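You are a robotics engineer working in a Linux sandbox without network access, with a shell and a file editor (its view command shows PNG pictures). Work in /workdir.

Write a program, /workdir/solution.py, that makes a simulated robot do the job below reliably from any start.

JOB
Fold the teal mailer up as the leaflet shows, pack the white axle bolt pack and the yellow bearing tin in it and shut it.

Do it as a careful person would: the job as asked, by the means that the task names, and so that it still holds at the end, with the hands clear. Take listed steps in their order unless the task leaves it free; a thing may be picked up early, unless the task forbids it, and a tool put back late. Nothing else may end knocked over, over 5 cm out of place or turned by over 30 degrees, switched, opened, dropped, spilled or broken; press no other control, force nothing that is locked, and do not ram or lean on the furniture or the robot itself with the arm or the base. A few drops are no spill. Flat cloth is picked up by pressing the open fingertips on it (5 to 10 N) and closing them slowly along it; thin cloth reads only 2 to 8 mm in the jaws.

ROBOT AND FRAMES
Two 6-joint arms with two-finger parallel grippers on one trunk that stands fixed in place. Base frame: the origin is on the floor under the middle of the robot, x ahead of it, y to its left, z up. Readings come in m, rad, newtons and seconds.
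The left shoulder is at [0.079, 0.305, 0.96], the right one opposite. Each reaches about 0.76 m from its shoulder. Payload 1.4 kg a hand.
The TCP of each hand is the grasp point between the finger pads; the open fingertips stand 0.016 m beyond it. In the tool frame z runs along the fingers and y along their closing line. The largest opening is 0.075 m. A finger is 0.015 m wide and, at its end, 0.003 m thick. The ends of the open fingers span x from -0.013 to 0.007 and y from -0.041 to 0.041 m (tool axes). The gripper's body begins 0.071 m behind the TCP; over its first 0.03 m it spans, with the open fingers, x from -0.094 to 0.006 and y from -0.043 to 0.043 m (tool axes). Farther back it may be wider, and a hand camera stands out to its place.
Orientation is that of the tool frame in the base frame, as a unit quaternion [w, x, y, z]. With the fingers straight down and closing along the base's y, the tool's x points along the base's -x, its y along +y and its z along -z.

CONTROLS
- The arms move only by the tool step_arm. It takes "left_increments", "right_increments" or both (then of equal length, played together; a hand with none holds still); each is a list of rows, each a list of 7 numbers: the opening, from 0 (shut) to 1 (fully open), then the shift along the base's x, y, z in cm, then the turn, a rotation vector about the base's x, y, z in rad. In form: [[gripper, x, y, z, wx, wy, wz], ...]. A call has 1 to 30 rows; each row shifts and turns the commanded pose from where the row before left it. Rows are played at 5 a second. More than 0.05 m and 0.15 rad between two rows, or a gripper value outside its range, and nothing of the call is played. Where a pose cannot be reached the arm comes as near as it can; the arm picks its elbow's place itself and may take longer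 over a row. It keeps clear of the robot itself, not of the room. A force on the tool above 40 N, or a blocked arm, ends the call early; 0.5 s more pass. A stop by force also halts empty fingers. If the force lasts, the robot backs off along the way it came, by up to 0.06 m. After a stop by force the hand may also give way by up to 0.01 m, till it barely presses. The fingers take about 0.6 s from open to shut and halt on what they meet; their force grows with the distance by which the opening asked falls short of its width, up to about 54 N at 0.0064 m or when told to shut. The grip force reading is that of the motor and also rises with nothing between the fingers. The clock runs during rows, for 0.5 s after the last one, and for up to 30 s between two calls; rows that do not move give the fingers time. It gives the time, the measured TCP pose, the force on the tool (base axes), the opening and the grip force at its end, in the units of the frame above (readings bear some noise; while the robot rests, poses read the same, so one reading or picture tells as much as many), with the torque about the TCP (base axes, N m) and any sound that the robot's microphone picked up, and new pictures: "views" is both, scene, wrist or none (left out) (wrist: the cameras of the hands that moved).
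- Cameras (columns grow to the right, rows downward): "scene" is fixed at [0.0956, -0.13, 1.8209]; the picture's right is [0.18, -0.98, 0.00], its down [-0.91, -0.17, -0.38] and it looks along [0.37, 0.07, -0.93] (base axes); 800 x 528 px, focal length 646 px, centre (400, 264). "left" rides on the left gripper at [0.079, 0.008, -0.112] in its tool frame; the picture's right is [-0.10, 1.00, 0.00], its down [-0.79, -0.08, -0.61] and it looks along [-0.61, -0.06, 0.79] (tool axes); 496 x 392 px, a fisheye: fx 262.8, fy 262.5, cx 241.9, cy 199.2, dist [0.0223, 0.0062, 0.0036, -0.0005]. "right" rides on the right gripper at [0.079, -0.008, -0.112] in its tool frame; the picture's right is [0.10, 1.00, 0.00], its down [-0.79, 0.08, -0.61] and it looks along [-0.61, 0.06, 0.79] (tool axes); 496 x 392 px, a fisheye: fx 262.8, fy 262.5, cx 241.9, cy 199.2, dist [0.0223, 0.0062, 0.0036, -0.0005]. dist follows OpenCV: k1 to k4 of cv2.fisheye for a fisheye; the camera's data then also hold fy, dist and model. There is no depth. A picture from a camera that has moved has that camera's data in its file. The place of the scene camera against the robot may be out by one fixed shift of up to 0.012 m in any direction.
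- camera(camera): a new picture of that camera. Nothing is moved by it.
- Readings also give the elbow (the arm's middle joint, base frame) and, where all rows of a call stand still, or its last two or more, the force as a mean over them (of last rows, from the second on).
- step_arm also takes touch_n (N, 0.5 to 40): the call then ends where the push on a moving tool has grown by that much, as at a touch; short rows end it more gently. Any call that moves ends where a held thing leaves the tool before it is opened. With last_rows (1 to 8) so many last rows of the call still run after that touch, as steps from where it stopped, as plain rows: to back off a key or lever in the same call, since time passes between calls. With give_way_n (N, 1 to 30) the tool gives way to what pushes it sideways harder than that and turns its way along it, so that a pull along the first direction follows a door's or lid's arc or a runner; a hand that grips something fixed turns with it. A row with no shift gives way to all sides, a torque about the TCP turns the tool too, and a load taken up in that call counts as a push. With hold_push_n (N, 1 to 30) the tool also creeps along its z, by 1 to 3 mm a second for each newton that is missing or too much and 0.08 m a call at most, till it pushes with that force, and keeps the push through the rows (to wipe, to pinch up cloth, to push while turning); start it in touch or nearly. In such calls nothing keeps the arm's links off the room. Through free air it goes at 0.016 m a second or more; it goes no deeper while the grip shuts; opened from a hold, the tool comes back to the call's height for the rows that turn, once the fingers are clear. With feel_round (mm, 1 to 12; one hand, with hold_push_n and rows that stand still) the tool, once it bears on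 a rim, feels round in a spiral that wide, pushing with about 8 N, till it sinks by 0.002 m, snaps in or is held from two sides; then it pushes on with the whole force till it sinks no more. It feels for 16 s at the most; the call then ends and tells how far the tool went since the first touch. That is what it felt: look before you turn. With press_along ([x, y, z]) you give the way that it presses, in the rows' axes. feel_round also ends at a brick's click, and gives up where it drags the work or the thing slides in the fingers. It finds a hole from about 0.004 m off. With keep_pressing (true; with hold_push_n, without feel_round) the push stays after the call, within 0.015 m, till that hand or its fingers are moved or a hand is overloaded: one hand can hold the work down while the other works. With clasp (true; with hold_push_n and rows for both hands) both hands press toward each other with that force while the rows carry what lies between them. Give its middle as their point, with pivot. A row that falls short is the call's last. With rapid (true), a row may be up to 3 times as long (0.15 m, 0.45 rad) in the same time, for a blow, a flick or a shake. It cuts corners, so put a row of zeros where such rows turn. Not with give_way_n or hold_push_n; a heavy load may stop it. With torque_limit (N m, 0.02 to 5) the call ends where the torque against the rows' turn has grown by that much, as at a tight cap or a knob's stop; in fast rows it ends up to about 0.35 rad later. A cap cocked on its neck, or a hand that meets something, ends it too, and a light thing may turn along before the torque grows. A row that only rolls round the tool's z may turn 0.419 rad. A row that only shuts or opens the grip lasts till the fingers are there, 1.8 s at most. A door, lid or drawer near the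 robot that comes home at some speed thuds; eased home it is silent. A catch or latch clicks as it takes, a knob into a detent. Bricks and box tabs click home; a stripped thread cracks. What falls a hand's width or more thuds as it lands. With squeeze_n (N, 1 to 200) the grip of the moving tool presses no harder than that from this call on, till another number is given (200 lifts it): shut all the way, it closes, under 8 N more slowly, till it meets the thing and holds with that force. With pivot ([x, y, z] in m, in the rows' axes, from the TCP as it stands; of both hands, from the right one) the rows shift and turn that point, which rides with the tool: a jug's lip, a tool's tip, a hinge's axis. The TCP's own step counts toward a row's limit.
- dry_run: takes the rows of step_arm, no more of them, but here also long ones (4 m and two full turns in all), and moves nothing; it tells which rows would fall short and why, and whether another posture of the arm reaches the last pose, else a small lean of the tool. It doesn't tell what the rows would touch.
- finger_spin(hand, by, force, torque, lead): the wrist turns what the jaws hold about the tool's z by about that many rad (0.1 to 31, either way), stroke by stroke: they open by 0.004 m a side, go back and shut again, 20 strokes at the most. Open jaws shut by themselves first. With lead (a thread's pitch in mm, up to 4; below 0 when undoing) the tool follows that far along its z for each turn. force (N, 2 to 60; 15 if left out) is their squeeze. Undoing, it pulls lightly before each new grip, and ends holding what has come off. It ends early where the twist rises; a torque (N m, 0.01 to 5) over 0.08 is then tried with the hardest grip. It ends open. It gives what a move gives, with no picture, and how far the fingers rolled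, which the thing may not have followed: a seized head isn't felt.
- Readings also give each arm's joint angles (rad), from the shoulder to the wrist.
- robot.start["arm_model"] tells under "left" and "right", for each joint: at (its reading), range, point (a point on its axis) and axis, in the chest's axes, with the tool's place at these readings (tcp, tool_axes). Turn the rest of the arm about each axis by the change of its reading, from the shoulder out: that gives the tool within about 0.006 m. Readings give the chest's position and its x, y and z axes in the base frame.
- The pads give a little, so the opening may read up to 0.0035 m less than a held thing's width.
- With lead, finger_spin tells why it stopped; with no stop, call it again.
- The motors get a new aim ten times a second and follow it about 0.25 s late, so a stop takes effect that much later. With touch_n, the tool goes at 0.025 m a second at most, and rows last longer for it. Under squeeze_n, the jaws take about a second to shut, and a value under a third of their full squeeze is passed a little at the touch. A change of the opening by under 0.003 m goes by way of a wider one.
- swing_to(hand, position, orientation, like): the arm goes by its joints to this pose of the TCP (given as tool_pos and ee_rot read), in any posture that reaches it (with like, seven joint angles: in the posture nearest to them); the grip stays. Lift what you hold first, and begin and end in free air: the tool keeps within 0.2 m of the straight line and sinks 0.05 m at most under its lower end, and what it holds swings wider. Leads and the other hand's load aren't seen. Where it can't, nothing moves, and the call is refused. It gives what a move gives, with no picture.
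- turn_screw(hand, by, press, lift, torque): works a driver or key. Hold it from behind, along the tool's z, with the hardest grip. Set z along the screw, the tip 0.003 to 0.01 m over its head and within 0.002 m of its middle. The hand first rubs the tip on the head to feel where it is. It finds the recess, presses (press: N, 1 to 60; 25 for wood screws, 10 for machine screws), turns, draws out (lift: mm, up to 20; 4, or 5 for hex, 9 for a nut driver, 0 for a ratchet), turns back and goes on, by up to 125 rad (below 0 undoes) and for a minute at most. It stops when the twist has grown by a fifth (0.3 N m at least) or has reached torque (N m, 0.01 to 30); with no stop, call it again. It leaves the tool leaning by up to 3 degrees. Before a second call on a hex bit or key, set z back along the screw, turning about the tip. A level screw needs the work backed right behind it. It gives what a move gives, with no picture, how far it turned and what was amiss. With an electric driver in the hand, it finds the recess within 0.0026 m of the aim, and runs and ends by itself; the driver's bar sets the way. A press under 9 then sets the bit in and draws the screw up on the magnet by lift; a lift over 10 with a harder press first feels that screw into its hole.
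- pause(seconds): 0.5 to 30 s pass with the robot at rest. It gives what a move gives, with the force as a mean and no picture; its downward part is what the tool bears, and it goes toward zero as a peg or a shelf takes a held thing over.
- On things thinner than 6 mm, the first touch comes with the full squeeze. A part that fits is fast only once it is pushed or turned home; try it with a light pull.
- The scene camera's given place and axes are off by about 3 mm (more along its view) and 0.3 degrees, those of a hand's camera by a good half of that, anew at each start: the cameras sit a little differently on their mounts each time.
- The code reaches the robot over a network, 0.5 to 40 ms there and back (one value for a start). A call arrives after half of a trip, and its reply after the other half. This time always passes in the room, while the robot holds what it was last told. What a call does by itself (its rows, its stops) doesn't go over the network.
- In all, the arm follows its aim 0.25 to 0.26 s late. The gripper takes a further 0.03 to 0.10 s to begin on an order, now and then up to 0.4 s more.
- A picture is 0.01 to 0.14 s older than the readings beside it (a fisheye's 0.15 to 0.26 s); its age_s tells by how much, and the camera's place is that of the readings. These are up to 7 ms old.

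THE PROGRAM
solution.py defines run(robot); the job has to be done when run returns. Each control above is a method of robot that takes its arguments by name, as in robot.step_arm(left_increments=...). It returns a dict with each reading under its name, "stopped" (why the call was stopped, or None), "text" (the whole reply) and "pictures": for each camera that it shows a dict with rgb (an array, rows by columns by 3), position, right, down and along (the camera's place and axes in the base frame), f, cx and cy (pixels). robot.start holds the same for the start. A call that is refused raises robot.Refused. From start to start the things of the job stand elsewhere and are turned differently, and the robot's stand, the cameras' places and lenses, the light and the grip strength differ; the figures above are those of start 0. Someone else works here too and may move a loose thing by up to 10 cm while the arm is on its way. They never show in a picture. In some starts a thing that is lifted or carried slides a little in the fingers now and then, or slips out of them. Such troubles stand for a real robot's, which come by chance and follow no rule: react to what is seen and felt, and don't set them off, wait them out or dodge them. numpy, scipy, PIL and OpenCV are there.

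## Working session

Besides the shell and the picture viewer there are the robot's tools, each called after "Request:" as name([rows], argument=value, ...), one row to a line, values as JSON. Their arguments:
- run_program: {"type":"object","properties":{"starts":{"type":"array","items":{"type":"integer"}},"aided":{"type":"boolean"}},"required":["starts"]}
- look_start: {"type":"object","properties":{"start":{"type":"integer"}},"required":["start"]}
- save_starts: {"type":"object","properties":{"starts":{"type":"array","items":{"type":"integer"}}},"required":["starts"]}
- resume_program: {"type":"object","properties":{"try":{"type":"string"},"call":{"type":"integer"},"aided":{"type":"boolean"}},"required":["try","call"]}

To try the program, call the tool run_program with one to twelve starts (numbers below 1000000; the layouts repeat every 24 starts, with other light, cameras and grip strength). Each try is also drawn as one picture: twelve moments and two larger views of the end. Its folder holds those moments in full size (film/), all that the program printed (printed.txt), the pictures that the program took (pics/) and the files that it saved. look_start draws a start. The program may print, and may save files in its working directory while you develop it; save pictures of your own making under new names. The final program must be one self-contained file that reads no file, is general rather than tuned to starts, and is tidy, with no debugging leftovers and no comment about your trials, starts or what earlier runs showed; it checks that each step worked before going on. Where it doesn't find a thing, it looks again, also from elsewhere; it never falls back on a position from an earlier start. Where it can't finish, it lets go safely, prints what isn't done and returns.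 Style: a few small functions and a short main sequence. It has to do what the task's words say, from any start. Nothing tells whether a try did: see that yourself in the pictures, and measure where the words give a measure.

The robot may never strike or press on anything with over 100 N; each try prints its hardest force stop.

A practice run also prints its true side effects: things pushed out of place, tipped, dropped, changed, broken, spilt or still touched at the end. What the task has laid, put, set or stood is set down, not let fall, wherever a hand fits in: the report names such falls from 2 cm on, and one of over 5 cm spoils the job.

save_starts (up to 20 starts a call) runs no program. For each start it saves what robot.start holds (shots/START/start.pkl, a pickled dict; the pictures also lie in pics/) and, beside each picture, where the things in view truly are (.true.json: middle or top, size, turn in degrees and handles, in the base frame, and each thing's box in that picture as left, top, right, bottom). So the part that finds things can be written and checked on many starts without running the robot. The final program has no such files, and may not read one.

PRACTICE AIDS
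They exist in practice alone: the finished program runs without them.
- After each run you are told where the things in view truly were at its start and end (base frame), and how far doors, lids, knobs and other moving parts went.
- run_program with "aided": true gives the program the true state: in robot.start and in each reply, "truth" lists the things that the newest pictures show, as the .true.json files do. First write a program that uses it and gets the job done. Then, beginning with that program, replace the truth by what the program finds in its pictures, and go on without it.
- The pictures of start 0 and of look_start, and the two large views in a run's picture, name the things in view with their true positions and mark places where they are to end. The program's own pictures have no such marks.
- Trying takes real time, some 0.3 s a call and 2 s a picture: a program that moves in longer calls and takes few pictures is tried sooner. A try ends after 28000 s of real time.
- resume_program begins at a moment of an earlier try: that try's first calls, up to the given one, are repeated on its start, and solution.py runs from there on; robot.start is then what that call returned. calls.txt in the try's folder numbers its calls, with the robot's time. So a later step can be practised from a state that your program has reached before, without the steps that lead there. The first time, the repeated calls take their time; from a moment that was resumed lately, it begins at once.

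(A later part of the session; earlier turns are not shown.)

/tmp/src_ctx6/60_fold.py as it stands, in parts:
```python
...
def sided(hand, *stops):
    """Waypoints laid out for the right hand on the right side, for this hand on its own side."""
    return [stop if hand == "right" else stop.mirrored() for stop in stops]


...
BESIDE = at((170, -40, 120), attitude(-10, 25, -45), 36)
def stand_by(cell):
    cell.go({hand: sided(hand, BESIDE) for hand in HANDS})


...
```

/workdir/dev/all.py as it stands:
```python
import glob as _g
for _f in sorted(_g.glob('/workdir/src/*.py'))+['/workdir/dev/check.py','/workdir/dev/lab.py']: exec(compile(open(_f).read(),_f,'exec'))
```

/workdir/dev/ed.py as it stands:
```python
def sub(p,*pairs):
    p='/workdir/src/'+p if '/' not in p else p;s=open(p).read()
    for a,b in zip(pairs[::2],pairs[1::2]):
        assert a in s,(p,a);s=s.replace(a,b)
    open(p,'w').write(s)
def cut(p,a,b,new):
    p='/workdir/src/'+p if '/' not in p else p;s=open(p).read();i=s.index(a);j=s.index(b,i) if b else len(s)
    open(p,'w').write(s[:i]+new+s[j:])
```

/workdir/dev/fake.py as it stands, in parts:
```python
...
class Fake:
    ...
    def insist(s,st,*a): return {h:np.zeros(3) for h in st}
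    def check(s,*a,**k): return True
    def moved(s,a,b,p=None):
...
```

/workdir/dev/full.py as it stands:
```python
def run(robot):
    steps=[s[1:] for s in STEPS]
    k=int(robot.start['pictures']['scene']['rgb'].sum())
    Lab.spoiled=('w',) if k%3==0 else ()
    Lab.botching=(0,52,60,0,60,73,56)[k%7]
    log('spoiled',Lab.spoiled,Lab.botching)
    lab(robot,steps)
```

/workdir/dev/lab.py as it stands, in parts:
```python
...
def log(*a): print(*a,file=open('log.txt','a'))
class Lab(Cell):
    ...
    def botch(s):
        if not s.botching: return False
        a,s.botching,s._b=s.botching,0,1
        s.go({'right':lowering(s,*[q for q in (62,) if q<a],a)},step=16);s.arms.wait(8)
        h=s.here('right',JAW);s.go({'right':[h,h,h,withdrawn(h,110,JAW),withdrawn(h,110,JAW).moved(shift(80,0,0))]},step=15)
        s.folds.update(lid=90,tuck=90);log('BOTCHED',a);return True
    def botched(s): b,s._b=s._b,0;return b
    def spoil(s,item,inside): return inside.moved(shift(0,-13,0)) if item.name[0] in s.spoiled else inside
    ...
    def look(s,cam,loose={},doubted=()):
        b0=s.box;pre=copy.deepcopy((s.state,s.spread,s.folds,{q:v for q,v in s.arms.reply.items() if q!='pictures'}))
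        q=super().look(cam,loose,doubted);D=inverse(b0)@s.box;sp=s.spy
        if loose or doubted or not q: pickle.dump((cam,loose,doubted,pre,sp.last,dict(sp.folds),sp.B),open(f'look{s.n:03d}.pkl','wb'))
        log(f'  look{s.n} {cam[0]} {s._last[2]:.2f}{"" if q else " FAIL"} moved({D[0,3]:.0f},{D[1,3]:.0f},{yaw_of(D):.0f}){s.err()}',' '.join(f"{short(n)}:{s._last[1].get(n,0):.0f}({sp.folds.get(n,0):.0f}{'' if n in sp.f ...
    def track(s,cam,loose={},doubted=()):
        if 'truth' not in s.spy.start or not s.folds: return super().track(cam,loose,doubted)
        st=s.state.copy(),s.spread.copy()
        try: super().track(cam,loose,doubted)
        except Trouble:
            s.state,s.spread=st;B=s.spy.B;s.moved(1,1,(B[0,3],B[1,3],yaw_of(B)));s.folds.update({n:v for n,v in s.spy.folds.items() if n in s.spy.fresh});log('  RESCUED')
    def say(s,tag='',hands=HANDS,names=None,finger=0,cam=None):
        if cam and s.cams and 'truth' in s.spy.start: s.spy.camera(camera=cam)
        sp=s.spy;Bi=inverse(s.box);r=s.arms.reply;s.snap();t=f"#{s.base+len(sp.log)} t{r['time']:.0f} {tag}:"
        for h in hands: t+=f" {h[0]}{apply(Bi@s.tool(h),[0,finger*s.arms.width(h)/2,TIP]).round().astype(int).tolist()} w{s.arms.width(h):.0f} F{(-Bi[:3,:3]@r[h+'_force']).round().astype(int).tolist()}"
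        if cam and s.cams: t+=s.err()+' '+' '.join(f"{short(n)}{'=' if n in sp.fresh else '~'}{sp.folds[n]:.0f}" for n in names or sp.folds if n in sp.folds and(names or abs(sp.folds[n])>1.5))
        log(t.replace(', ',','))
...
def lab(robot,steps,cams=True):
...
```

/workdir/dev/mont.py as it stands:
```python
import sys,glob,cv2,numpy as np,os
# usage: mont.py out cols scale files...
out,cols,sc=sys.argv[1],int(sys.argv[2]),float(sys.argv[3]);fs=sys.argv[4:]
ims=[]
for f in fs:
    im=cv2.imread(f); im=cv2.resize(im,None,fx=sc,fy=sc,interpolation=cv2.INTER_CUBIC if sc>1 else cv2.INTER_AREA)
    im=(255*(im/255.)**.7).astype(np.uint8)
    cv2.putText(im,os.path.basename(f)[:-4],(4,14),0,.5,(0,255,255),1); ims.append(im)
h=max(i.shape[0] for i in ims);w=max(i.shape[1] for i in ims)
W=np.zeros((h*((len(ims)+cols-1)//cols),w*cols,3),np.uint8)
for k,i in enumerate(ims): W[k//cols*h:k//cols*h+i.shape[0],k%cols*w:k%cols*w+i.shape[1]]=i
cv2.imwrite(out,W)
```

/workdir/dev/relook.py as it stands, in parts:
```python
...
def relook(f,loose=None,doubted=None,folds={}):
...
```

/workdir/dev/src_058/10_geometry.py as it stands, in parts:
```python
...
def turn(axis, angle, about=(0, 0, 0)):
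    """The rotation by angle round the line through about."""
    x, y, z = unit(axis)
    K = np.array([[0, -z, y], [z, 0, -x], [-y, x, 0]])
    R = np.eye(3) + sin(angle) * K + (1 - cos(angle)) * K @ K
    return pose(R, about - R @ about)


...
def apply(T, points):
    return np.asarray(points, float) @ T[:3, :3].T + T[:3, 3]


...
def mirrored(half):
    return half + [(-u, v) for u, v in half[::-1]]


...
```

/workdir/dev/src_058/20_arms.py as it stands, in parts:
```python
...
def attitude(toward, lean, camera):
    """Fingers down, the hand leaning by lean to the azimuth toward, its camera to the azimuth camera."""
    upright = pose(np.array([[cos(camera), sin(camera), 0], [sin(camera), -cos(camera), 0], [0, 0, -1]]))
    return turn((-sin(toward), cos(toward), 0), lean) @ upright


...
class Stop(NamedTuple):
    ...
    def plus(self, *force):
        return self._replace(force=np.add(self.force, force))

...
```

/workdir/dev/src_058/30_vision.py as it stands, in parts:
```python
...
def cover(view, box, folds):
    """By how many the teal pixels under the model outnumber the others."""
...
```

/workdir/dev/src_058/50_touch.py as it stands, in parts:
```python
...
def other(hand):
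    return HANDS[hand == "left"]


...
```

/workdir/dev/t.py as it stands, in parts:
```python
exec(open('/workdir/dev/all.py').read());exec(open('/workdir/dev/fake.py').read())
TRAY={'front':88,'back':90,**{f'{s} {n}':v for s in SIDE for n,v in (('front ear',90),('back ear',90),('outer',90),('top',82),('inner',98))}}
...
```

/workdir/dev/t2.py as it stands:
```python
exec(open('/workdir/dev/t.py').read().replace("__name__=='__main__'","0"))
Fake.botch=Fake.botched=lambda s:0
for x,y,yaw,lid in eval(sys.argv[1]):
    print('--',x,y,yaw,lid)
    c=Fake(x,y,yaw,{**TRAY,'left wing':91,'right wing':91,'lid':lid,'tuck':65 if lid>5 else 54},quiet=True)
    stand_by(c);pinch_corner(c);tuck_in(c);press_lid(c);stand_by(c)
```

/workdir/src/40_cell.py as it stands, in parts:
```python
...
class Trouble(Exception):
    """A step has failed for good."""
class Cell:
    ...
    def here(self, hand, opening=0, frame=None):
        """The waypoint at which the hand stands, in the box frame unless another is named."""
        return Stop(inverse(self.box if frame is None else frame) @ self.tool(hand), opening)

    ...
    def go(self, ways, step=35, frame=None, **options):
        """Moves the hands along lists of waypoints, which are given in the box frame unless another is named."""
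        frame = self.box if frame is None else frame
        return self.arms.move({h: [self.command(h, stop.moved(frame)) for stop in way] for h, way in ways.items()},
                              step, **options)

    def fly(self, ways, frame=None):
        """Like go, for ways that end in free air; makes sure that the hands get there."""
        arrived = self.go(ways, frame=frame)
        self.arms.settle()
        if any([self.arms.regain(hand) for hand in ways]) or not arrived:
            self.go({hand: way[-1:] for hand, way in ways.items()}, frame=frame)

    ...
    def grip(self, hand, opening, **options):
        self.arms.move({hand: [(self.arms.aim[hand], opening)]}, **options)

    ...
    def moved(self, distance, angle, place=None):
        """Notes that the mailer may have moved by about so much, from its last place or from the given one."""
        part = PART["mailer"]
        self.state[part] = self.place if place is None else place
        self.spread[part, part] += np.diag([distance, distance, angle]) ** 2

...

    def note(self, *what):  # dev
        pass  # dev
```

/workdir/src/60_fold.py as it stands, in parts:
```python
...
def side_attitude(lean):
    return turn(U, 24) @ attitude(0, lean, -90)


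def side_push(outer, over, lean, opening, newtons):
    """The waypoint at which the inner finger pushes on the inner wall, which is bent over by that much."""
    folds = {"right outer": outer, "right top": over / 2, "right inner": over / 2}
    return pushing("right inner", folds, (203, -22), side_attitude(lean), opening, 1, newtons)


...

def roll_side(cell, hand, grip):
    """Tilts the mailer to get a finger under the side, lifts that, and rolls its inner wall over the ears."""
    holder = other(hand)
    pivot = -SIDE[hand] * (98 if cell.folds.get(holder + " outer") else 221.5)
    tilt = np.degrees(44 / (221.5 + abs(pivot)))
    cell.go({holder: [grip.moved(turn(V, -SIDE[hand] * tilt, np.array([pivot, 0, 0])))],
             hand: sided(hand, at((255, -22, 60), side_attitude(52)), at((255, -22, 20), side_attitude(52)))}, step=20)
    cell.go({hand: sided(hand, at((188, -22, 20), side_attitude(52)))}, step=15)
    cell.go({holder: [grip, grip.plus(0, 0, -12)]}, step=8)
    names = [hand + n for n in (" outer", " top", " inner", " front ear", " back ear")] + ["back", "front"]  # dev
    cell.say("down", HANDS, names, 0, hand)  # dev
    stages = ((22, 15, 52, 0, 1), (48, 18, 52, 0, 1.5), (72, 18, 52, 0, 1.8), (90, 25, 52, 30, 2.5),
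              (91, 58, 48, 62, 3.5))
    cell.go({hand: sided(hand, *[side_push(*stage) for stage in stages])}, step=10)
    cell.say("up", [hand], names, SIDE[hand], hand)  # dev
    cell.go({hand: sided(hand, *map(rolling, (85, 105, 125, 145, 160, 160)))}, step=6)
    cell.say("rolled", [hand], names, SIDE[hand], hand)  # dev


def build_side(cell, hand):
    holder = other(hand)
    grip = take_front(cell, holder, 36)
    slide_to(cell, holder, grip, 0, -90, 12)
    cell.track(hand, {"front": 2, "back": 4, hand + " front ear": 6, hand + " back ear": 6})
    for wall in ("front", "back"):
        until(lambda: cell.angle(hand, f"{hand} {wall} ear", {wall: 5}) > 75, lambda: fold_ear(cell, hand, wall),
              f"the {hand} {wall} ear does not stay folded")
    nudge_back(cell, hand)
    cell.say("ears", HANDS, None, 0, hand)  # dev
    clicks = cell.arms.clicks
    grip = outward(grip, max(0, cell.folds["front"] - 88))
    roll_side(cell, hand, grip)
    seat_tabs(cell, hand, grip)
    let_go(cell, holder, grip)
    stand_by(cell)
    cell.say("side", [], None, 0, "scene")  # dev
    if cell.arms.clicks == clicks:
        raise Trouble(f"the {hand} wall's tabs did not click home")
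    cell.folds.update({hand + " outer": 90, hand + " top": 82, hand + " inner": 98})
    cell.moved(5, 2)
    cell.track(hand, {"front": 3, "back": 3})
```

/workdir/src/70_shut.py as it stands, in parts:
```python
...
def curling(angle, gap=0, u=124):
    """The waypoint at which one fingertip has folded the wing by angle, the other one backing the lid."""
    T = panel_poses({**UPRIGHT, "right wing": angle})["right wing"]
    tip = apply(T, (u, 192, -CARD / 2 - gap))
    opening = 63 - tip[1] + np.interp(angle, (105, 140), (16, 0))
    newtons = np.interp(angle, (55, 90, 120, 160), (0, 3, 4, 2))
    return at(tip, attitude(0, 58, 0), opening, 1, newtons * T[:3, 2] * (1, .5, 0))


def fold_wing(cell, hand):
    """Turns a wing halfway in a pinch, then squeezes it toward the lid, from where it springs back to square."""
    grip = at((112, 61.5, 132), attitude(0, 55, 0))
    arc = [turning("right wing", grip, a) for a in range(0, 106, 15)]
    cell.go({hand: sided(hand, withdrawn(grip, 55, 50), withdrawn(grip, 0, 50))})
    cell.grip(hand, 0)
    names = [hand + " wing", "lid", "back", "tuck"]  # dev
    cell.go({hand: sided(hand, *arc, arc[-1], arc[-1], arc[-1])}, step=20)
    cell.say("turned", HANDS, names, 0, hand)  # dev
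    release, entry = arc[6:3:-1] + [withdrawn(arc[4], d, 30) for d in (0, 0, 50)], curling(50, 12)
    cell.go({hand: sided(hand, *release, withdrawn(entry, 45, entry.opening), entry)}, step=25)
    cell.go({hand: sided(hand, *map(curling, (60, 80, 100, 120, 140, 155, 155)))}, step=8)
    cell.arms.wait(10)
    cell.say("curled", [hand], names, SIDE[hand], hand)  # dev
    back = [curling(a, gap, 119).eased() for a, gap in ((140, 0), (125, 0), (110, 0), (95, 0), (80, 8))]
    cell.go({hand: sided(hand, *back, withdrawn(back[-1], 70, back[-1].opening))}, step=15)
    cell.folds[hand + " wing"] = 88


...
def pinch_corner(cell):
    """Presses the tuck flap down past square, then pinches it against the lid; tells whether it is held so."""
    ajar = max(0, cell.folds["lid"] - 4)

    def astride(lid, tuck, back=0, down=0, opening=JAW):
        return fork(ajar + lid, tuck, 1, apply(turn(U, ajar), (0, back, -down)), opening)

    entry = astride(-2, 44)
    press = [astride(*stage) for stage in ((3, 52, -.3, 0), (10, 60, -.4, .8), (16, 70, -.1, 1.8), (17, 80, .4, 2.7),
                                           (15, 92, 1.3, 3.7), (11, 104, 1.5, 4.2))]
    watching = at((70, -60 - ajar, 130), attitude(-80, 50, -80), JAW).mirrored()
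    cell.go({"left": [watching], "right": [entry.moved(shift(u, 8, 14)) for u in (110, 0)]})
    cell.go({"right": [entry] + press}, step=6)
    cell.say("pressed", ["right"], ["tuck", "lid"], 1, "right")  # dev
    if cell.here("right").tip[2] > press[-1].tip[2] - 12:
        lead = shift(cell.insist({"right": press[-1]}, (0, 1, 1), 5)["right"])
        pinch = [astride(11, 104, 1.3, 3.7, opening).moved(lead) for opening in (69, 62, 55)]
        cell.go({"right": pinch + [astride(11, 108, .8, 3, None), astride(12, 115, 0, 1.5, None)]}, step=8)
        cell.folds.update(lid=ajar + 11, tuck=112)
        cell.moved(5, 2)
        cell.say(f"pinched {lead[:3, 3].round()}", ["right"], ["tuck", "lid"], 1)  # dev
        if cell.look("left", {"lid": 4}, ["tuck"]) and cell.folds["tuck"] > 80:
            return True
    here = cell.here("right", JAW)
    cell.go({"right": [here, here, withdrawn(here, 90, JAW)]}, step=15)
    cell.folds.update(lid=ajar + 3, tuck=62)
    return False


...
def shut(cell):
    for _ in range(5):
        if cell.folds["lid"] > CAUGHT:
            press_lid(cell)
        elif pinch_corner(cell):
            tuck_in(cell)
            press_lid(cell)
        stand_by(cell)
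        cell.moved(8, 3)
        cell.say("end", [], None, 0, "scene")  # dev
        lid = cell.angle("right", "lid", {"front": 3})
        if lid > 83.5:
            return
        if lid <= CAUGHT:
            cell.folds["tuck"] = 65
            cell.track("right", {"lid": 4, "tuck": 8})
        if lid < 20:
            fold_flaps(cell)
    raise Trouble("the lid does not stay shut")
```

```bash
cd /workdir && cat > dev/pic.py <<'E'
import sys,glob,re
def pic(run,call):
    cams=[int(l.split()[0]) for l in open(f'/workdir/runs/{run}/calls.txt') if 'camera' in l and l[0].isdigit()]
    ps=sorted(p for p in glob.glob(f'/workdir/runs/{run}/pics/*.png') if not p.split('/')[-1].startswith('000'))
    return len(cams),len(ps),ps[cams.index(call)] if len(cams)==len(ps) else None
if __name__=='__main__': print(pic(sys.argv[1],int(sys.argv[2])))
E
python3 dev/pic.py 063_start56 283; ls runs/063_start56/pics/*.png | sed 's/.*\///' | tr '\n' ' '; grep camera runs/063_start56/calls.txt | awk '{printf $1" "}'
```

```text
(83, 83, '/workdir/runs/063_start56/pics/320_right.png')
000_left.png 000_right.png 000_scene.png 003_scene.png 007_left.png 008_right.png 011_left.png 012_right.png 016_left.png 017_right.png 018_scene.png 019_scene.png 022_scene.png 023_scene.png 027_right.png 039_scene.png 042_scene.png 043_scene.png 044_scene.png 047_left.png 059_scene.png 060_scene.png 074_scene.png 085_scene.png 096_scene.png 099_left.png 100_right.png 104_left.png 105_right.png 108_left.png 109_right.png 110_scene.png 113_right.png 119_right.png 123_right.png 130_right.png 136_right.png 142_right.png 145_right.png 153_right.png 158_right.png 162_scene.png 172_scene.png 175_left.png 176_right.png 179_left.png 180_right.png 183_left.png 184_right.png 185_scene.png 188_right.png 194_right.png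 197_right.png 204_right.png 209_right.png 215_right.png 218_right.png 225_right.png 231_right.png 232_right.png 240_right.png 245_right.png 250_left.png 257_left.png 262_right.png 268_scene.png 272_left.png 280_scene.png 285_scene.png 286_right.png 289_left.png 295_left.png 296_right.png 301_right.png 304_right.png 309_right.png 312_right.png 316_right.png 320_right.png 322_right.png 325_right.png 328_right.png 331_right.png 335_right.png 339_right.png 346_scene.png 3 6 7 10 11 14 15 16 17 20 21 24 33 36 37 38 41 50 51 62 71 80 83 84 87 88 91 92 93 96 101 104 110 115 120 123 129 134 137 146 149 150 153 154 157 158 159 162 167 170 176 181 186 189 195 200 201 208 213 218 224 229 234 238 245 250 251 254 260 261 265 268 272 275 279 283 285 287 290 293 297 301 308 
```

```bash
cd /workdir && python3 - <<'E'
exec(open('dev/pic.py').read().split("if __name__")[0])
import subprocess
f=[pic('063_start56',c)[2] for c in (283,285,287)]+[pic('063_start57',c)[2] for c in (174,176,179)]
subprocess.run(['python3','dev/mont.py','/tmp/m.png','3','1',*f])
E
```

```text
(no output)
```

View /tmp/m.png

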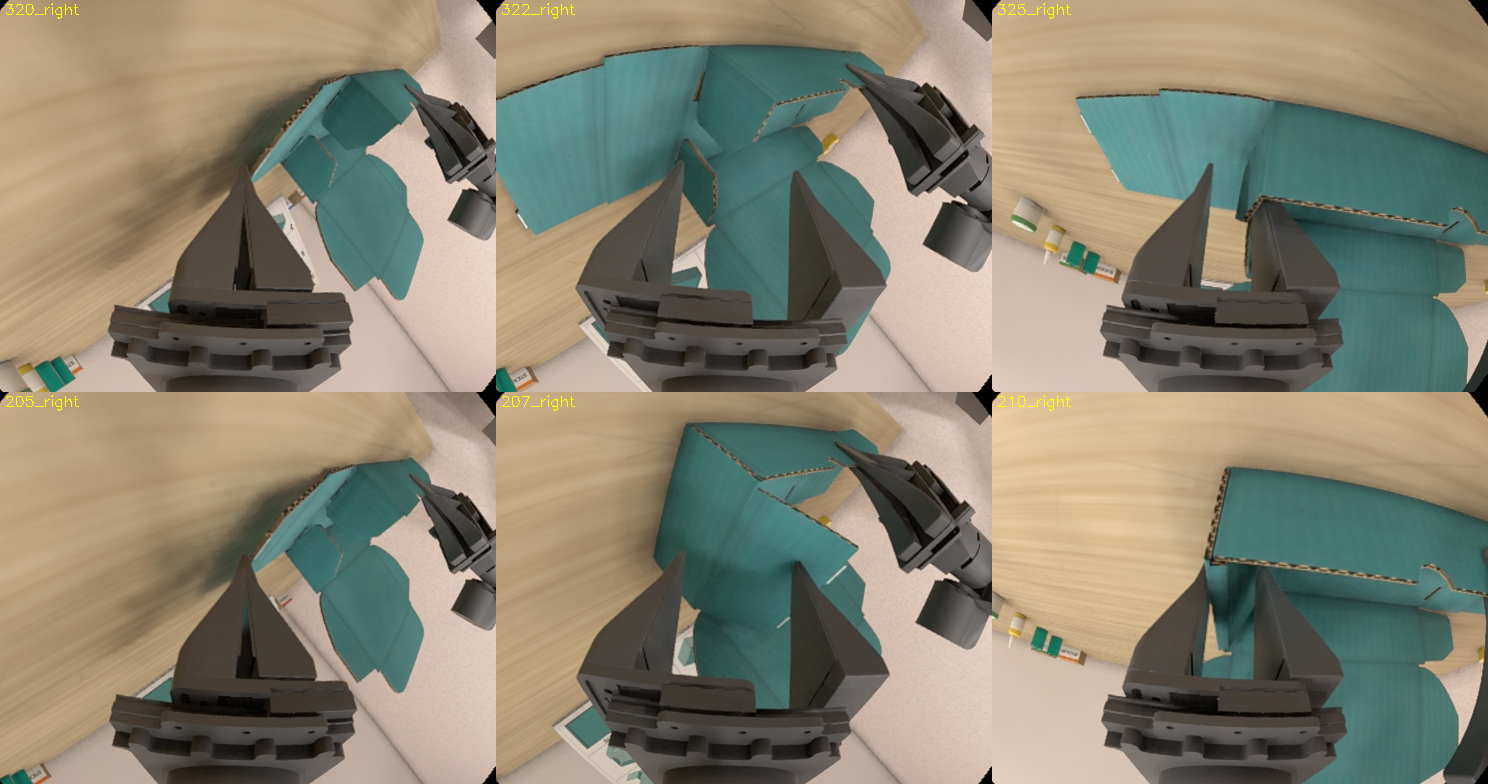

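```bash
cd /workdir && for r in 061 063; do for d in runs/${r}_start*; do grep "curled" $d/log.txt | sed 's/^#[0-9]* t[0-9]* curled: //; s/ back.*//; s/ box/ /; s/lid=/L/' | tr '\n' '|' | sed "s/^/${d#runs/???_start}: /" | cut -c1-330; echo; done; done | grep -v "^$"; python3 - <<'E'
exec(open('/workdir/dev/all.py').read())
for a in (60,80,100,110,120,130,140,155):
    s=curling(a);print(a,apply(s.pose,s.point).round(),round(s.opening),np.round(s.force,1))
E
```

```text
46: l[-63,49,133] w19 F[2,1,-1] (-0,0,-1) lw=150 L-0|r[55,47,132] w18 F[-3,1,0] (-1,-3,1) rw=155 L-0|
47: l[-59,51,134] w19 F[3,1,-1] (2,1,-1) lw=154 L-1|r[62,48,132] w19 F[-3,1,-1] (3,1,1) rw=150 L-0|
48: l[-57,50,131] w18 F[3,2,-2] (2,2,-1) lw=153 L-1|r[65,51,131] w19 F[-4,1,-1] (-4,1,2) rw=142 L2|
49: l[-60,47,132] w19 F[4,2,-1] (-2,-1,-1) lw=152 L-1|r[57,52,134] w18 F[-1,1,-1] (-1,-1,1) rw=155 L-0|
50: l[-56,51,135] w18 F[2,0,-1] (0,-1,-0) lw=156 L-1|r[63,50,132] w19 F[-3,2,-1] (0,-4,2) rw=147 L0|
51: l[-60,49,135] w19 F[3,1,-2] (1,-3,-1) lw=152 L-1|r[62,46,131] w19 F[-3,1,-1] (-0,-5,1) rw=148 L0|
52: l[-56,52,133] w18 F[3,2,0] (-1,0,-0) lw=156 L-1|r[58,48,135] w18 F[-3,2,-1] (-1,-4,1) rw=153 L-0|
53: l[-57,48,133] w19 F[3,1,-1] (1,-1,-0) lw=154 L0|r[57,48,133] w18 F[-2,2,-1] (4,-5,1) rw=156 L0|
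54: l[-67,57,134] w19 F[7,1,-2] (9,4,-3) lw=123 L2|l[-59,48,131] w18 F[2,1,-1] (1,-3,0) lw=152 L1|r[59,52,135] w18 F[-2,2,-1] (2,1,1) rw=156 L2|
55: l[-61,50,137] w19 F[3,3,-1] (4,0,-1) lw=151 L-0|r[61,51,135] w18 F[-3,1,0] (5,1,0) rw=151 L1|
65: l[-54,47,132] w19 F[2,2,0] (0,0,-0) lw=156 L-2|r[59,45,136] w18 F[-3,1,0] (1,-3,1) rw=153 L-2|
75: l[-57,52,133] w16 F[1,-2,0] (-1,-1,-2) lw=153 L1|r[60,51,136] w18 F[-2,1,0] (0,-4,1) rw=153 L-0|
57: l[-59,51,135] w18 F[3,2,-1] (1,-1,-0) lw=153 L0|r[57,51,137] w18 F[-3,1,-1] (3,-1,1) rw=154 L0|
58: l[-56,49,138] w18 F[3,2,-1] (1,-0,-1) lw=156 L-0|r[56,46,129] w19 F[-3,1,0] (1,-1,1) rw=154 L-1|
59: l[-63,48,136] w19 F[3,1,1] (1,0,-2) lw=146 L-1|r[58,50,135] w19 F[-1,1,0] (1,-0,0) rw=155 L-0|
60: l[-54,46,132] w19 F[1,1,0] (1,1,-0) lw=156 L-1|r[59,47,137] w19 F[-3,1,0] (1,1,0) rw=153 L-0|
61: l[-61,49,131] w19 F[3,2,-1] (3,-2,-1) lw=150 L-0|r[59,49,136] w19 F[-3,1,-1] (3,-1,0) rw=154 L0|
62: l[-70,61,136] w19 F[7,1,-2] (5,3,-4) lw=122 L3|l[-72,62,136] w19 F[9,2,-2] (4,0,-2) lw=123 L-0|l[-73,62,137] w19 F[7,0,-2] (2,0,-2) lw=123 L-0|l[-71,64,137] w19 F[9,2,-3] (4,1,-3) lw=124 L-0|
63: l[-58,49,139] w19 F[3,2,0] (1,2,-0) lw=152 L-2|r[59,46,133] w18 F[-3,2,-1] (1,-1,1) rw=154 L-1|
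64: l[-60,51,133] w19 F[4,1,-1] (-4,3,-1) lw=152 L0|r[56,49,134] w18 F[-3,2,0] (-4,-3,1) rw=155 L1|
66: l[-64,52,134] w19 F[4,2,0] (2,-2,-2) lw=146 L1|r[60,55,135] w18 F[-3,2,-1] (2,1,1) rw=155 L0|
76: l[-54,49,137] w18 F[2,1,0] (-4,-1,-0) lw=157 L-1|r[61,47,132] w19 F[-2,2,0] (-2,-6,1) rw=152 L-1|l[-52,51,138] w18 F[1,1,0] (-46,7,-0) lw=90 L23|l[-60,53,138] w18 F[6,2,-2] (2,7,-6,t1,z2) lw=143 L5|
99: l[-57,52,135] w18 F[3,2,-1] (-1,-3,-1) lw=154 L-0|r[68,58,138] w19 F[-7,2,-3] (-9,-2,3) rw=122 L2|r[58,50,137] w19 F[-2,1,0] (-1,-7,0) rw=154 L1|
60 [107.  30. 132.] 49 [-0.4 -0.1  0. ]
80 [ 95.  25. 132.] 54 [-2.1 -0.2  0. ]
100 [ 82.  25. 132.] 54 [-3.3  0.3 -0. ]
110 [ 76.  26. 132.] 50 [-3.4  0.6 -0. ]
120 [ 70.  29. 132.] 43 [-3.5  1.  -0. ]
130 [ 64.  32. 132.] 35 [-2.7  1.1 -0. ]
140 [ 60.  37. 132.] 26 [-1.9  1.1 -0. ]
155 [ 54.  45. 132.] 18 [-1.  1. -0.]
```

```bash
cd /workdir && cp -r src dev/src_063 && python3 - <<'E'
exec(open('dev/ed.py').read())
sub('70_shut.py',
 "newtons = np.interp(angle, (55, 90, 120, 160), (0, 3, 4, 2))","newtons = np.interp(angle, (55, 90, 115, 135, 160), (0, 3.5, 6, 5, 2.5))",
 "cell.go({hand: sided(hand, *map(curling, (60, 80, 100, 120, 140, 155, 155)))}, step=8)","cell.go({hand: sided(hand, *map(curling, range(60, 157, 8)))}, step=5)",
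 """        stand_by(cell)
        cell.moved(8, 3)
        cell.say("end\"""","""        cell.fly({"left": [BESIDE.mirrored()], "right": [at((170, -30, 130), attitude(-10, 50, -60))]})
        cell.moved(8, 3)
        cell.say("end\"""",
 "        if lid < 20:\n","        if lid < 8:\n")
sub('40_cell.py',
 '''    def note(self''','''    def shows(self, camera, folds):
        """Tells whether a new picture speaks for these folds rather than for the ones known so far."""
        view = self.view(camera)
        return cover(view, self.box, {**self.folds, **folds}) > cover(view, self.box, self.folds)

    def note(self''')
cut('60_fold.py','def roll_side','def build_side','''def raise_side(cell, hand, grip):
    """Tilts the mailer to get a finger under the side and lifts that against the ears; tells whether it stands."""
    holder = other(hand)
    pivot = -SIDE[hand] * (98 if cell.folds.get(holder + " outer") else 221.5)
    cell.go({holder: [grip.moved(turn(V, -SIDE[hand] * 10, np.array([pivot, 0, 0])))],
             hand: sided(hand, at((255, -22, 60), side_attitude(52)), at((255, -22, 20), side_attitude(52)))}, step=20)
    names = [hand + n for n in (" outer", " top", " inner", " front ear", " back ear")] + ["back", "front"]  # dev
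    cell.say("tilted", HANDS, names[:3], 0, hand)  # dev
    cell.go({hand: sided(hand, at((188, -22, 20), side_attitude(52)))}, step=15)
    cell.go({holder: [grip, grip.plus(0, 0, -12)]}, step=8)
    cell.say("down", HANDS, names, 0, hand)  # dev
    if cell.miss(hand): cell.go({hand: sided(hand, at((255, -22, 20), side_attitude(52)), at((255, -22, 60), side_attitude(52)))})  # dev
    stages = ((22, 15, 52, 0, 1), (48, 18, 52, 0, 1.5), (72, 18, 52, 0, 1.8), (90, 25, 52, 30, 2.5),
              (91, 58, 48, 62, 3.5))
    cell.go({hand: sided(hand, *[side_push(*stage) for stage in stages])}, step=10)
    cell.say("up", [hand], names, SIDE[hand], hand)  # dev
    if cell.shows(hand, {hand + " outer": 90, hand + " top": 35, hand + " inner": 15}):
        return True
    stand_by(cell, [hand])
    cell.moved(10, 3)
    cell.track(hand, {"front": 3, "back": 3})
    return False


''')
sub('60_fold.py',"""    roll_side(cell, hand, grip)
""","""    if not any(raise_side(cell, hand, grip) for _ in range(3)):
        raise Trouble(f"the {hand} wall could not be lifted")
    cell.go({hand: sided(hand, *map(rolling, (85, 105, 125, 145, 160, 160)))}, step=6)
    cell.say("rolled", [hand], [hand + n for n in (" outer", " top", " inner")], SIDE[hand], hand)  # dev
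""")
sub('/workdir/dev/lab.py',"    def botched(s)","""    missing=()
    def miss(s,h):
        q=h in s.missing;s.missing=[m for m in s.missing if m!=h];return q
    def shows(s,cam,folds):
        q=super().shows(cam,folds);log('  shows',q);return q
    def botched(s)""")
sub('/workdir/dev/fake.py',"    def check(s,","    def shows(s,*a): return True\n    def miss(s,*a): return 0\n    def botch(s): return 0\n    def botched(s): return 0\n    def check(s,")
E
cat dev/relook.py; python3 dev/t.py 220 2>&1 | cut -c1-200 | tail -32
```

```text
# replays saved looks offline (dev only)
exec(open('/workdir/dev/all.py').read())
class _R:
    def __init__(s,reply,pic): s.start=reply;s.pic=pic
    def camera(s,camera): return s.pic
class Replay(Cell):
    def note(s,cam,view,seen,folds,share): s.last=(view,seen,folds,share)
def relook(f,loose=None,doubted=None,folds={}):
    cam,lo,do,(state,spread,fo,reply),pic,tf,B=pickle.load(open(f,'rb'))
    c=Replay(Arms(_R(reply,pic)));c.state,c.spread,c.folds=state,spread,{**fo,**folds};c.cam=cam
    lo=lo if loose is None else loose;do=do if doubted is None else doubted
    t=pic.get('truth') or [];t=t['things'] if isinstance(t,dict) else t
    fresh={TRUE_NAMES.get(q['name'][12:]) for q in t};c.tf=tf
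    c.ok=c.look(cam,lo,do);D=inverse(c.box)@B if B is not None else np.eye(4);c.err=(D[0,3],D[1,3],yaw_of(D));fo=c.last[2]
    c.text=f"{f[-22:-4]} {cam[0]} {c.last[3]:.2f} box({D[0,3]:.0f},{D[1,3]:.0f},{yaw_of(D):.0f}) "+' '.join(f"{short(n)}:{fo.get(n,0):.0f}({tf.get(n,0):.0f}{'' if n in fresh else '?'})" for n in {**dict.fromkeys(do),**lo})
    return c
fold_ear:208 (254) [l left back ear -0 @2f+3]
fold_ear:209 (264) [l left back ear -1 @0f+2]
fold_ear:213 (268) [l left front ear 7 @0f-3]
raise_side:260 (277) [r front -1 @0f-2] [r right top 5 @0f-3] [r right inner 5 @0f-3]
build_side:294 (291) [l left front ear 1 @4f+2] [l left outer -1 @4f+1] [l left top -1 @4f+2] [l left inner -1 @0f-1]
seat_tabs:245 (295) [l left top -1 @0f+2] [l left inner -1 @0f+3]
seat_tabs:245 (299) [l left top -1 @0f+2] [l left inner -1 @0f-3]
seat_tabs:245 (303) [l left front ear -1 @0f-2] [l left outer -1 @0f+2] [l left top -1 @0f+2] [l left inner -1 @0f-3]
seat_tabs:245 (307) [l left front ear -1 @0f-1] [l left top -1 @0f+3] [l left inner -1 @0f-4] [hands 23 @0]
seat_tabs:250 (308) [r front -1 @0f-2] [hands 23 @0]
seat_tabs:245 (312) [l left top -1 @0f-2] [l left inner -1 @0f-3]
seat_tabs:245 (316) [l left top -1 @0f+3] [l left inner -1 @0f+2] [hands 17 @1]
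seat_tabs:250 (317) [r front -1 @0f-1] [hands 15 @0]
seat_tabs:245 (321) [l left top -1 @0f+3] [l left inner -1 @0f-3]
seat_tabs:245 (325) [l left front ear -1 @0f-1] [l left top -1 @0f+3] [l left inner -1 @0f-3] [hands 9 @1]
seat_tabs:250 (326) [r front -1 @0f-1] [hands 8 @0]
seat_tabs:253 (332) [l left front ear -1 @0f+1] [l left top -1 @1f+3] [hands 8 @0]
fly:34 (346) [hands 28 @2]
fly:34 (348) [hands 28 @0]
fold_wing:39 (382) [l lid -1 @10f+1] [l tuck -1 @12f+3]
fold_wing:43 (388) [l tuck -1 @0f+3] [l left wing -1 @0f+2]
fly:34 (391) [hands 28 @2]
fly:34 (393) [hands 28 @0]
fly:34 (408) [hands 28 @2]
fly:34 (410) [hands 28 @0]
fold_wing:39 (444) [r lid -1 @10f-1] [r tuck -1 @12f-3]
fold_wing:43 (450) [r tuck -1 @0f-3] [r right wing -1 @0f-2]
fly:34 (453) [hands 28 @2]
fly:34 (455) [hands 28 @0]
crease_tuck:54 (469) [r room 9 @6]
slide_to:96 (480) [l front -1 @0f-1]
tuck_in:115 (507) [r front 2 @1f+1]
```

```bash
cd /workdir && cat > /tmp/q.py <<'E'
exec(open('/workdir/dev/relook.py').read())
import itertools
fs=['063_start59/look433','063_start59/look447','063_start60/look400','063_start76/look409','063_start76/look432','063_start59/look532','063_start60/look475','063_start76/look535','063_start59/look412']
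_L=pickle.load
for extra,do in ((0,['tuck']),(15,['lid','tuck']),(0,['lid','tuck'])):
    print('--',extra,do)
    def load(f):
        x=_L(f);x[3][1][27:29,27:29]+=np.eye(2)*extra**2;return x
    pickle.load=load
    for f in fs: print(relook(f'/workdir/runs/{f}.pkl',{'lid':4},do).text)
E
python3 /tmp/q.py
```

```text
-- 0 ['tuck']
63_start59/look433 l 0.33 box(-4,-28,1) tuck:34(129) lid:38(9)
63_start59/look447 l 0.74 box(-3,-3,0) tuck:22(92) lid:43(8)
63_start60/look400 l 0.43 box(1,-37,1) tuck:44(120) lid:32(5)
63_start76/look409 l 0.71 box(-4,-8,-1) tuck:28(129) lid:42(18)
63_start76/look432 l 0.37 box(-4,-34,0) tuck:25(120) lid:39(6)
63_start59/look532 l 0.93 box(-1,-3,-0) tuck:109(107) lid:28(31)
63_start60/look475 l 0.86 box(-2,-1,-1) tuck:113(113) lid:22(23)
63_start76/look535 l 0.83 box(-4,-9,0) tuck:105(100) lid:30(33)
63_start59/look412 l 0.90 box(-2,-2,-0) tuck:118(120) lid:10(7)
-- 15 ['lid', 'tuck']
63_start59/look433 l 0.84 box(-6,-3,-1) lid:18(9) tuck:74(129)
63_start59/look447 l 0.79 box(-4,-2,-0) lid:24(8) tuck:65(92)
63_start60/look400 l 0.72 box(-2,-1,0) lid:22(5) tuck:67(120)
63_start76/look409 l 0.88 box(0,-7,-1) lid:19(18) tuck:118(129)
63_start76/look432 l 0.73 box(-8,-9,0) lid:21(6) tuck:64(120)
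63_start59/look532 l 0.93 box(-0,-3,0) lid:31(31) tuck:108(107)
63_start60/look475 l 0.91 box(-2,-0,-1) lid:25(23) tuck:111(113)
63_start76/look535 l 0.81 box(-3,-10,2) lid:33(33) tuck:101(100)
63_start59/look412 l 0.90 box(-2,-1,-0) lid:10(7) tuck:117(120)
-- 0 ['lid', 'tuck']
63_start59/look433 l 0.85 box(-6,-4,-0) lid:19(9) tuck:71(129)
63_start59/look447 l 0.79 box(-4,-2,-1) lid:23(8) tuck:67(92)
63_start60/look400 l 0.73 box(-2,-1,0) lid:22(5) tuck:67(120)
63_start76/look409 l 0.74 box(-1,-9,-1) lid:21(18) tuck:119(129)
63_start76/look432 l 0.77 box(-8,-10,0) lid:20(6) tuck:66(120)
63_start59/look532 l 0.92 box(0,-1,0) lid:32(31) tuck:114(107)
63_start60/look475 l 0.91 box(-2,-0,-1) lid:25(23) tuck:111(113)
63_start76/look535 l 0.87 box(-3,-7,0) lid:34(33) tuck:98(100)
63_start59/look412 l 0.90 box(-2,-2,-0) lid:10(7) tuck:118(120)
```

```bash
cd /workdir && cat > /tmp/q.py <<'E'
exec(open('/workdir/dev/relook.py').read())
import glob
for f in sorted(glob.glob('/workdir/runs/06[13]_*/look*.pkl')):
    x=pickle.load(open(f,'rb'))
    if x[0]=='left' and list(x[2])==['tuck'] and x[3][2]['lid']<14:
        print(relook(f).text,'|',relook(f,{},['lid','tuck']).text[19:])
E
python3 /tmp/q.py
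```

```text
61_start46/look433 l 0.92 box(0,-2,-0) tuck:114(116) lid:14(10) | l 0.92 box(0,-2,-0) lid:15(10) tuck:115(116)
61_start47/look395 l 0.85 box(4,-4,-1) tuck:118(125) lid:7(6) | l 0.85 box(4,-4,-1) lid:9(6) tuck:117(125)
61_start48/look408 l 0.88 box(-1,0,-0) tuck:115(115) lid:15(13) | l 0.87 box(-1,1,-0) lid:18(13) tuck:113(115)
61_start49/look420 l 0.81 box(-1,-6,-1) tuck:117(121) lid:9(6) | l 0.81 box(-1,-6,-1) lid:8(6) tuck:119(121)
61_start50/look396 l 0.92 box(2,-3,-0) tuck:111(112) lid:12(9) | l 0.91 box(2,-3,-0) lid:13(9) tuck:110(112)
61_start51/look421 l 0.91 box(3,-5,-1) tuck:114(116) lid:15(12) | l 0.91 box(3,-5,-1) lid:17(12) tuck:114(116)
61_start52/look377 l 0.82 box(0,-8,-1) tuck:118(122) lid:11(6) | l 0.76 box(0,-8,-1) lid:16(6) tuck:112(122)
61_start53/look390 l 0.91 box(4,-3,0) tuck:117(118) lid:13(9) | l 0.90 box(4,-3,0) lid:14(9) tuck:112(118)
61_start54/look391 l 0.92 box(3,-1,-0) tuck:119(122) lid:12(8) | l 0.92 box(3,-1,-0) lid:13(8) tuck:119(122)
61_start55/look409 l 0.74 box(4,-3,-2) tuck:116(123) lid:11(6) | l 0.75 box(4,-4,-2) lid:14(6) tuck:113(123)
61_start65/look395 l 0.82 box(-0,-4,-1) tuck:117(121) lid:8(4) | l 0.27 box(3,-13,-2) lid:16(4) tuck:104(121)
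61_start75/look414 l 0.80 box(2,-10,-2) tuck:119(121) lid:8(5) | l 0.78 box(2,-10,-2) lid:10(5) tuck:117(121)
63_start57/look377 l 0.82 box(1,-5,-1) tuck:116(122) lid:7(5) | l 0.82 box(1,-5,-1) lid:7(5) tuck:116(122)
63_start58/look437 l 0.92 box(1,-4,0) tuck:110(110) lid:15(14) | l 0.92 box(1,-4,0) lid:16(14) tuck:109(110)
63_start59/look412 l 0.90 box(-2,-2,-0) tuck:118(120) lid:10(7) | l 0.90 box(-2,-2,-0) lid:10(7) tuck:118(120)
63_start60/look380 l 0.81 box(-1,-2,-0) tuck:113(117) lid:9(6) | l 0.79 box(-0,-2,-1) lid:10(6) tuck:112(117)
63_start61/look387 l 0.77 box(-3,-5,0) tuck:118(127) lid:9(3) | l 0.91 box(-3,-4,-0) lid:2(3) tuck:118(127)
63_start63/look403 l 0.84 box(-0,-2,0) tuck:110(109) lid:14(13) | l 0.85 box(-0,-2,0) lid:14(13) tuck:109(109)
63_start64/look390 l 0.92 box(-6,0,0) tuck:116(117) lid:12(9) | l 0.88 box(-5,0,0) lid:16(9) tuck:112(117)
63_start66/look407 l 0.92 box(1,-2,-0) tuck:112(117) lid:9(6) | l 0.92 box(1,-2,-0) lid:10(6) tuck:114(117)
63_start76/look388 l 0.82 box(-2,-6,-0) tuck:118(120) lid:12(9) | l 0.81 box(-2,-6,-0) lid:13(9) tuck:115(120)
63_start99/look434 l 0.82 box(-1,-7,-1) tuck:119(122) lid:11(6) | l 0.80 box(-1,-7,-1) lid:12(6) tuck:118(122)
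```

```bash
cd /workdir && python3 - <<'E'
exec(open('dev/ed.py').read())
cut('70_shut.py','        cell.folds.update(lid=ajar + 11','    here = cell.here("right", JAW)','''        cell.say(f"pinched {lead[:3, 3].round()}", ["right"], ["tuck", "lid"], 1)  # dev
        for doubted in (["tuck"], ["lid", "tuck"]):
            cell.folds.update(lid=ajar + 11, tuck=112)
            cell.moved(5, 2)
            if cell.look("left", {"lid": 4}, doubted) and cell.folds["tuck"] > 80:
                return True
''')
sub('/workdir/dev/lab.py',"    def botched(s)","""    variant=0
    def insist(s,stops,axes,*a):
        if s.variant and axes==(0,1,1) and s.folds['lid']>16: return {'right':np.zeros(3)}
        return super().insist(stops,axes,*a)
    def botched(s)""")
open('dev/full.py','w').write('''def run(robot):
    steps=[s[1:] for s in STEPS]
    k=int(robot.start['pictures']['scene']['rgb'].sum())
    Lab.botching=(73,52,60,0,60,66,56)[k%7]
    Lab.variant=k%2
    Lab.missing=(['right'],['left'],[],[],[])[k%5]
    log('botch',Lab.botching,'variant',Lab.variant,Lab.missing)
    lab(robot,steps)
''')
E
python3 dev/t2.py "[(398,40,-116,33)]" | cut -c1-200; dev/x.sh dev/full.py
```

```text
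-- 398 40 -116 33
fly:34 (0) [l room 14 @0]
tuck_in:116 (17) [r front 2 @1f+1]
```

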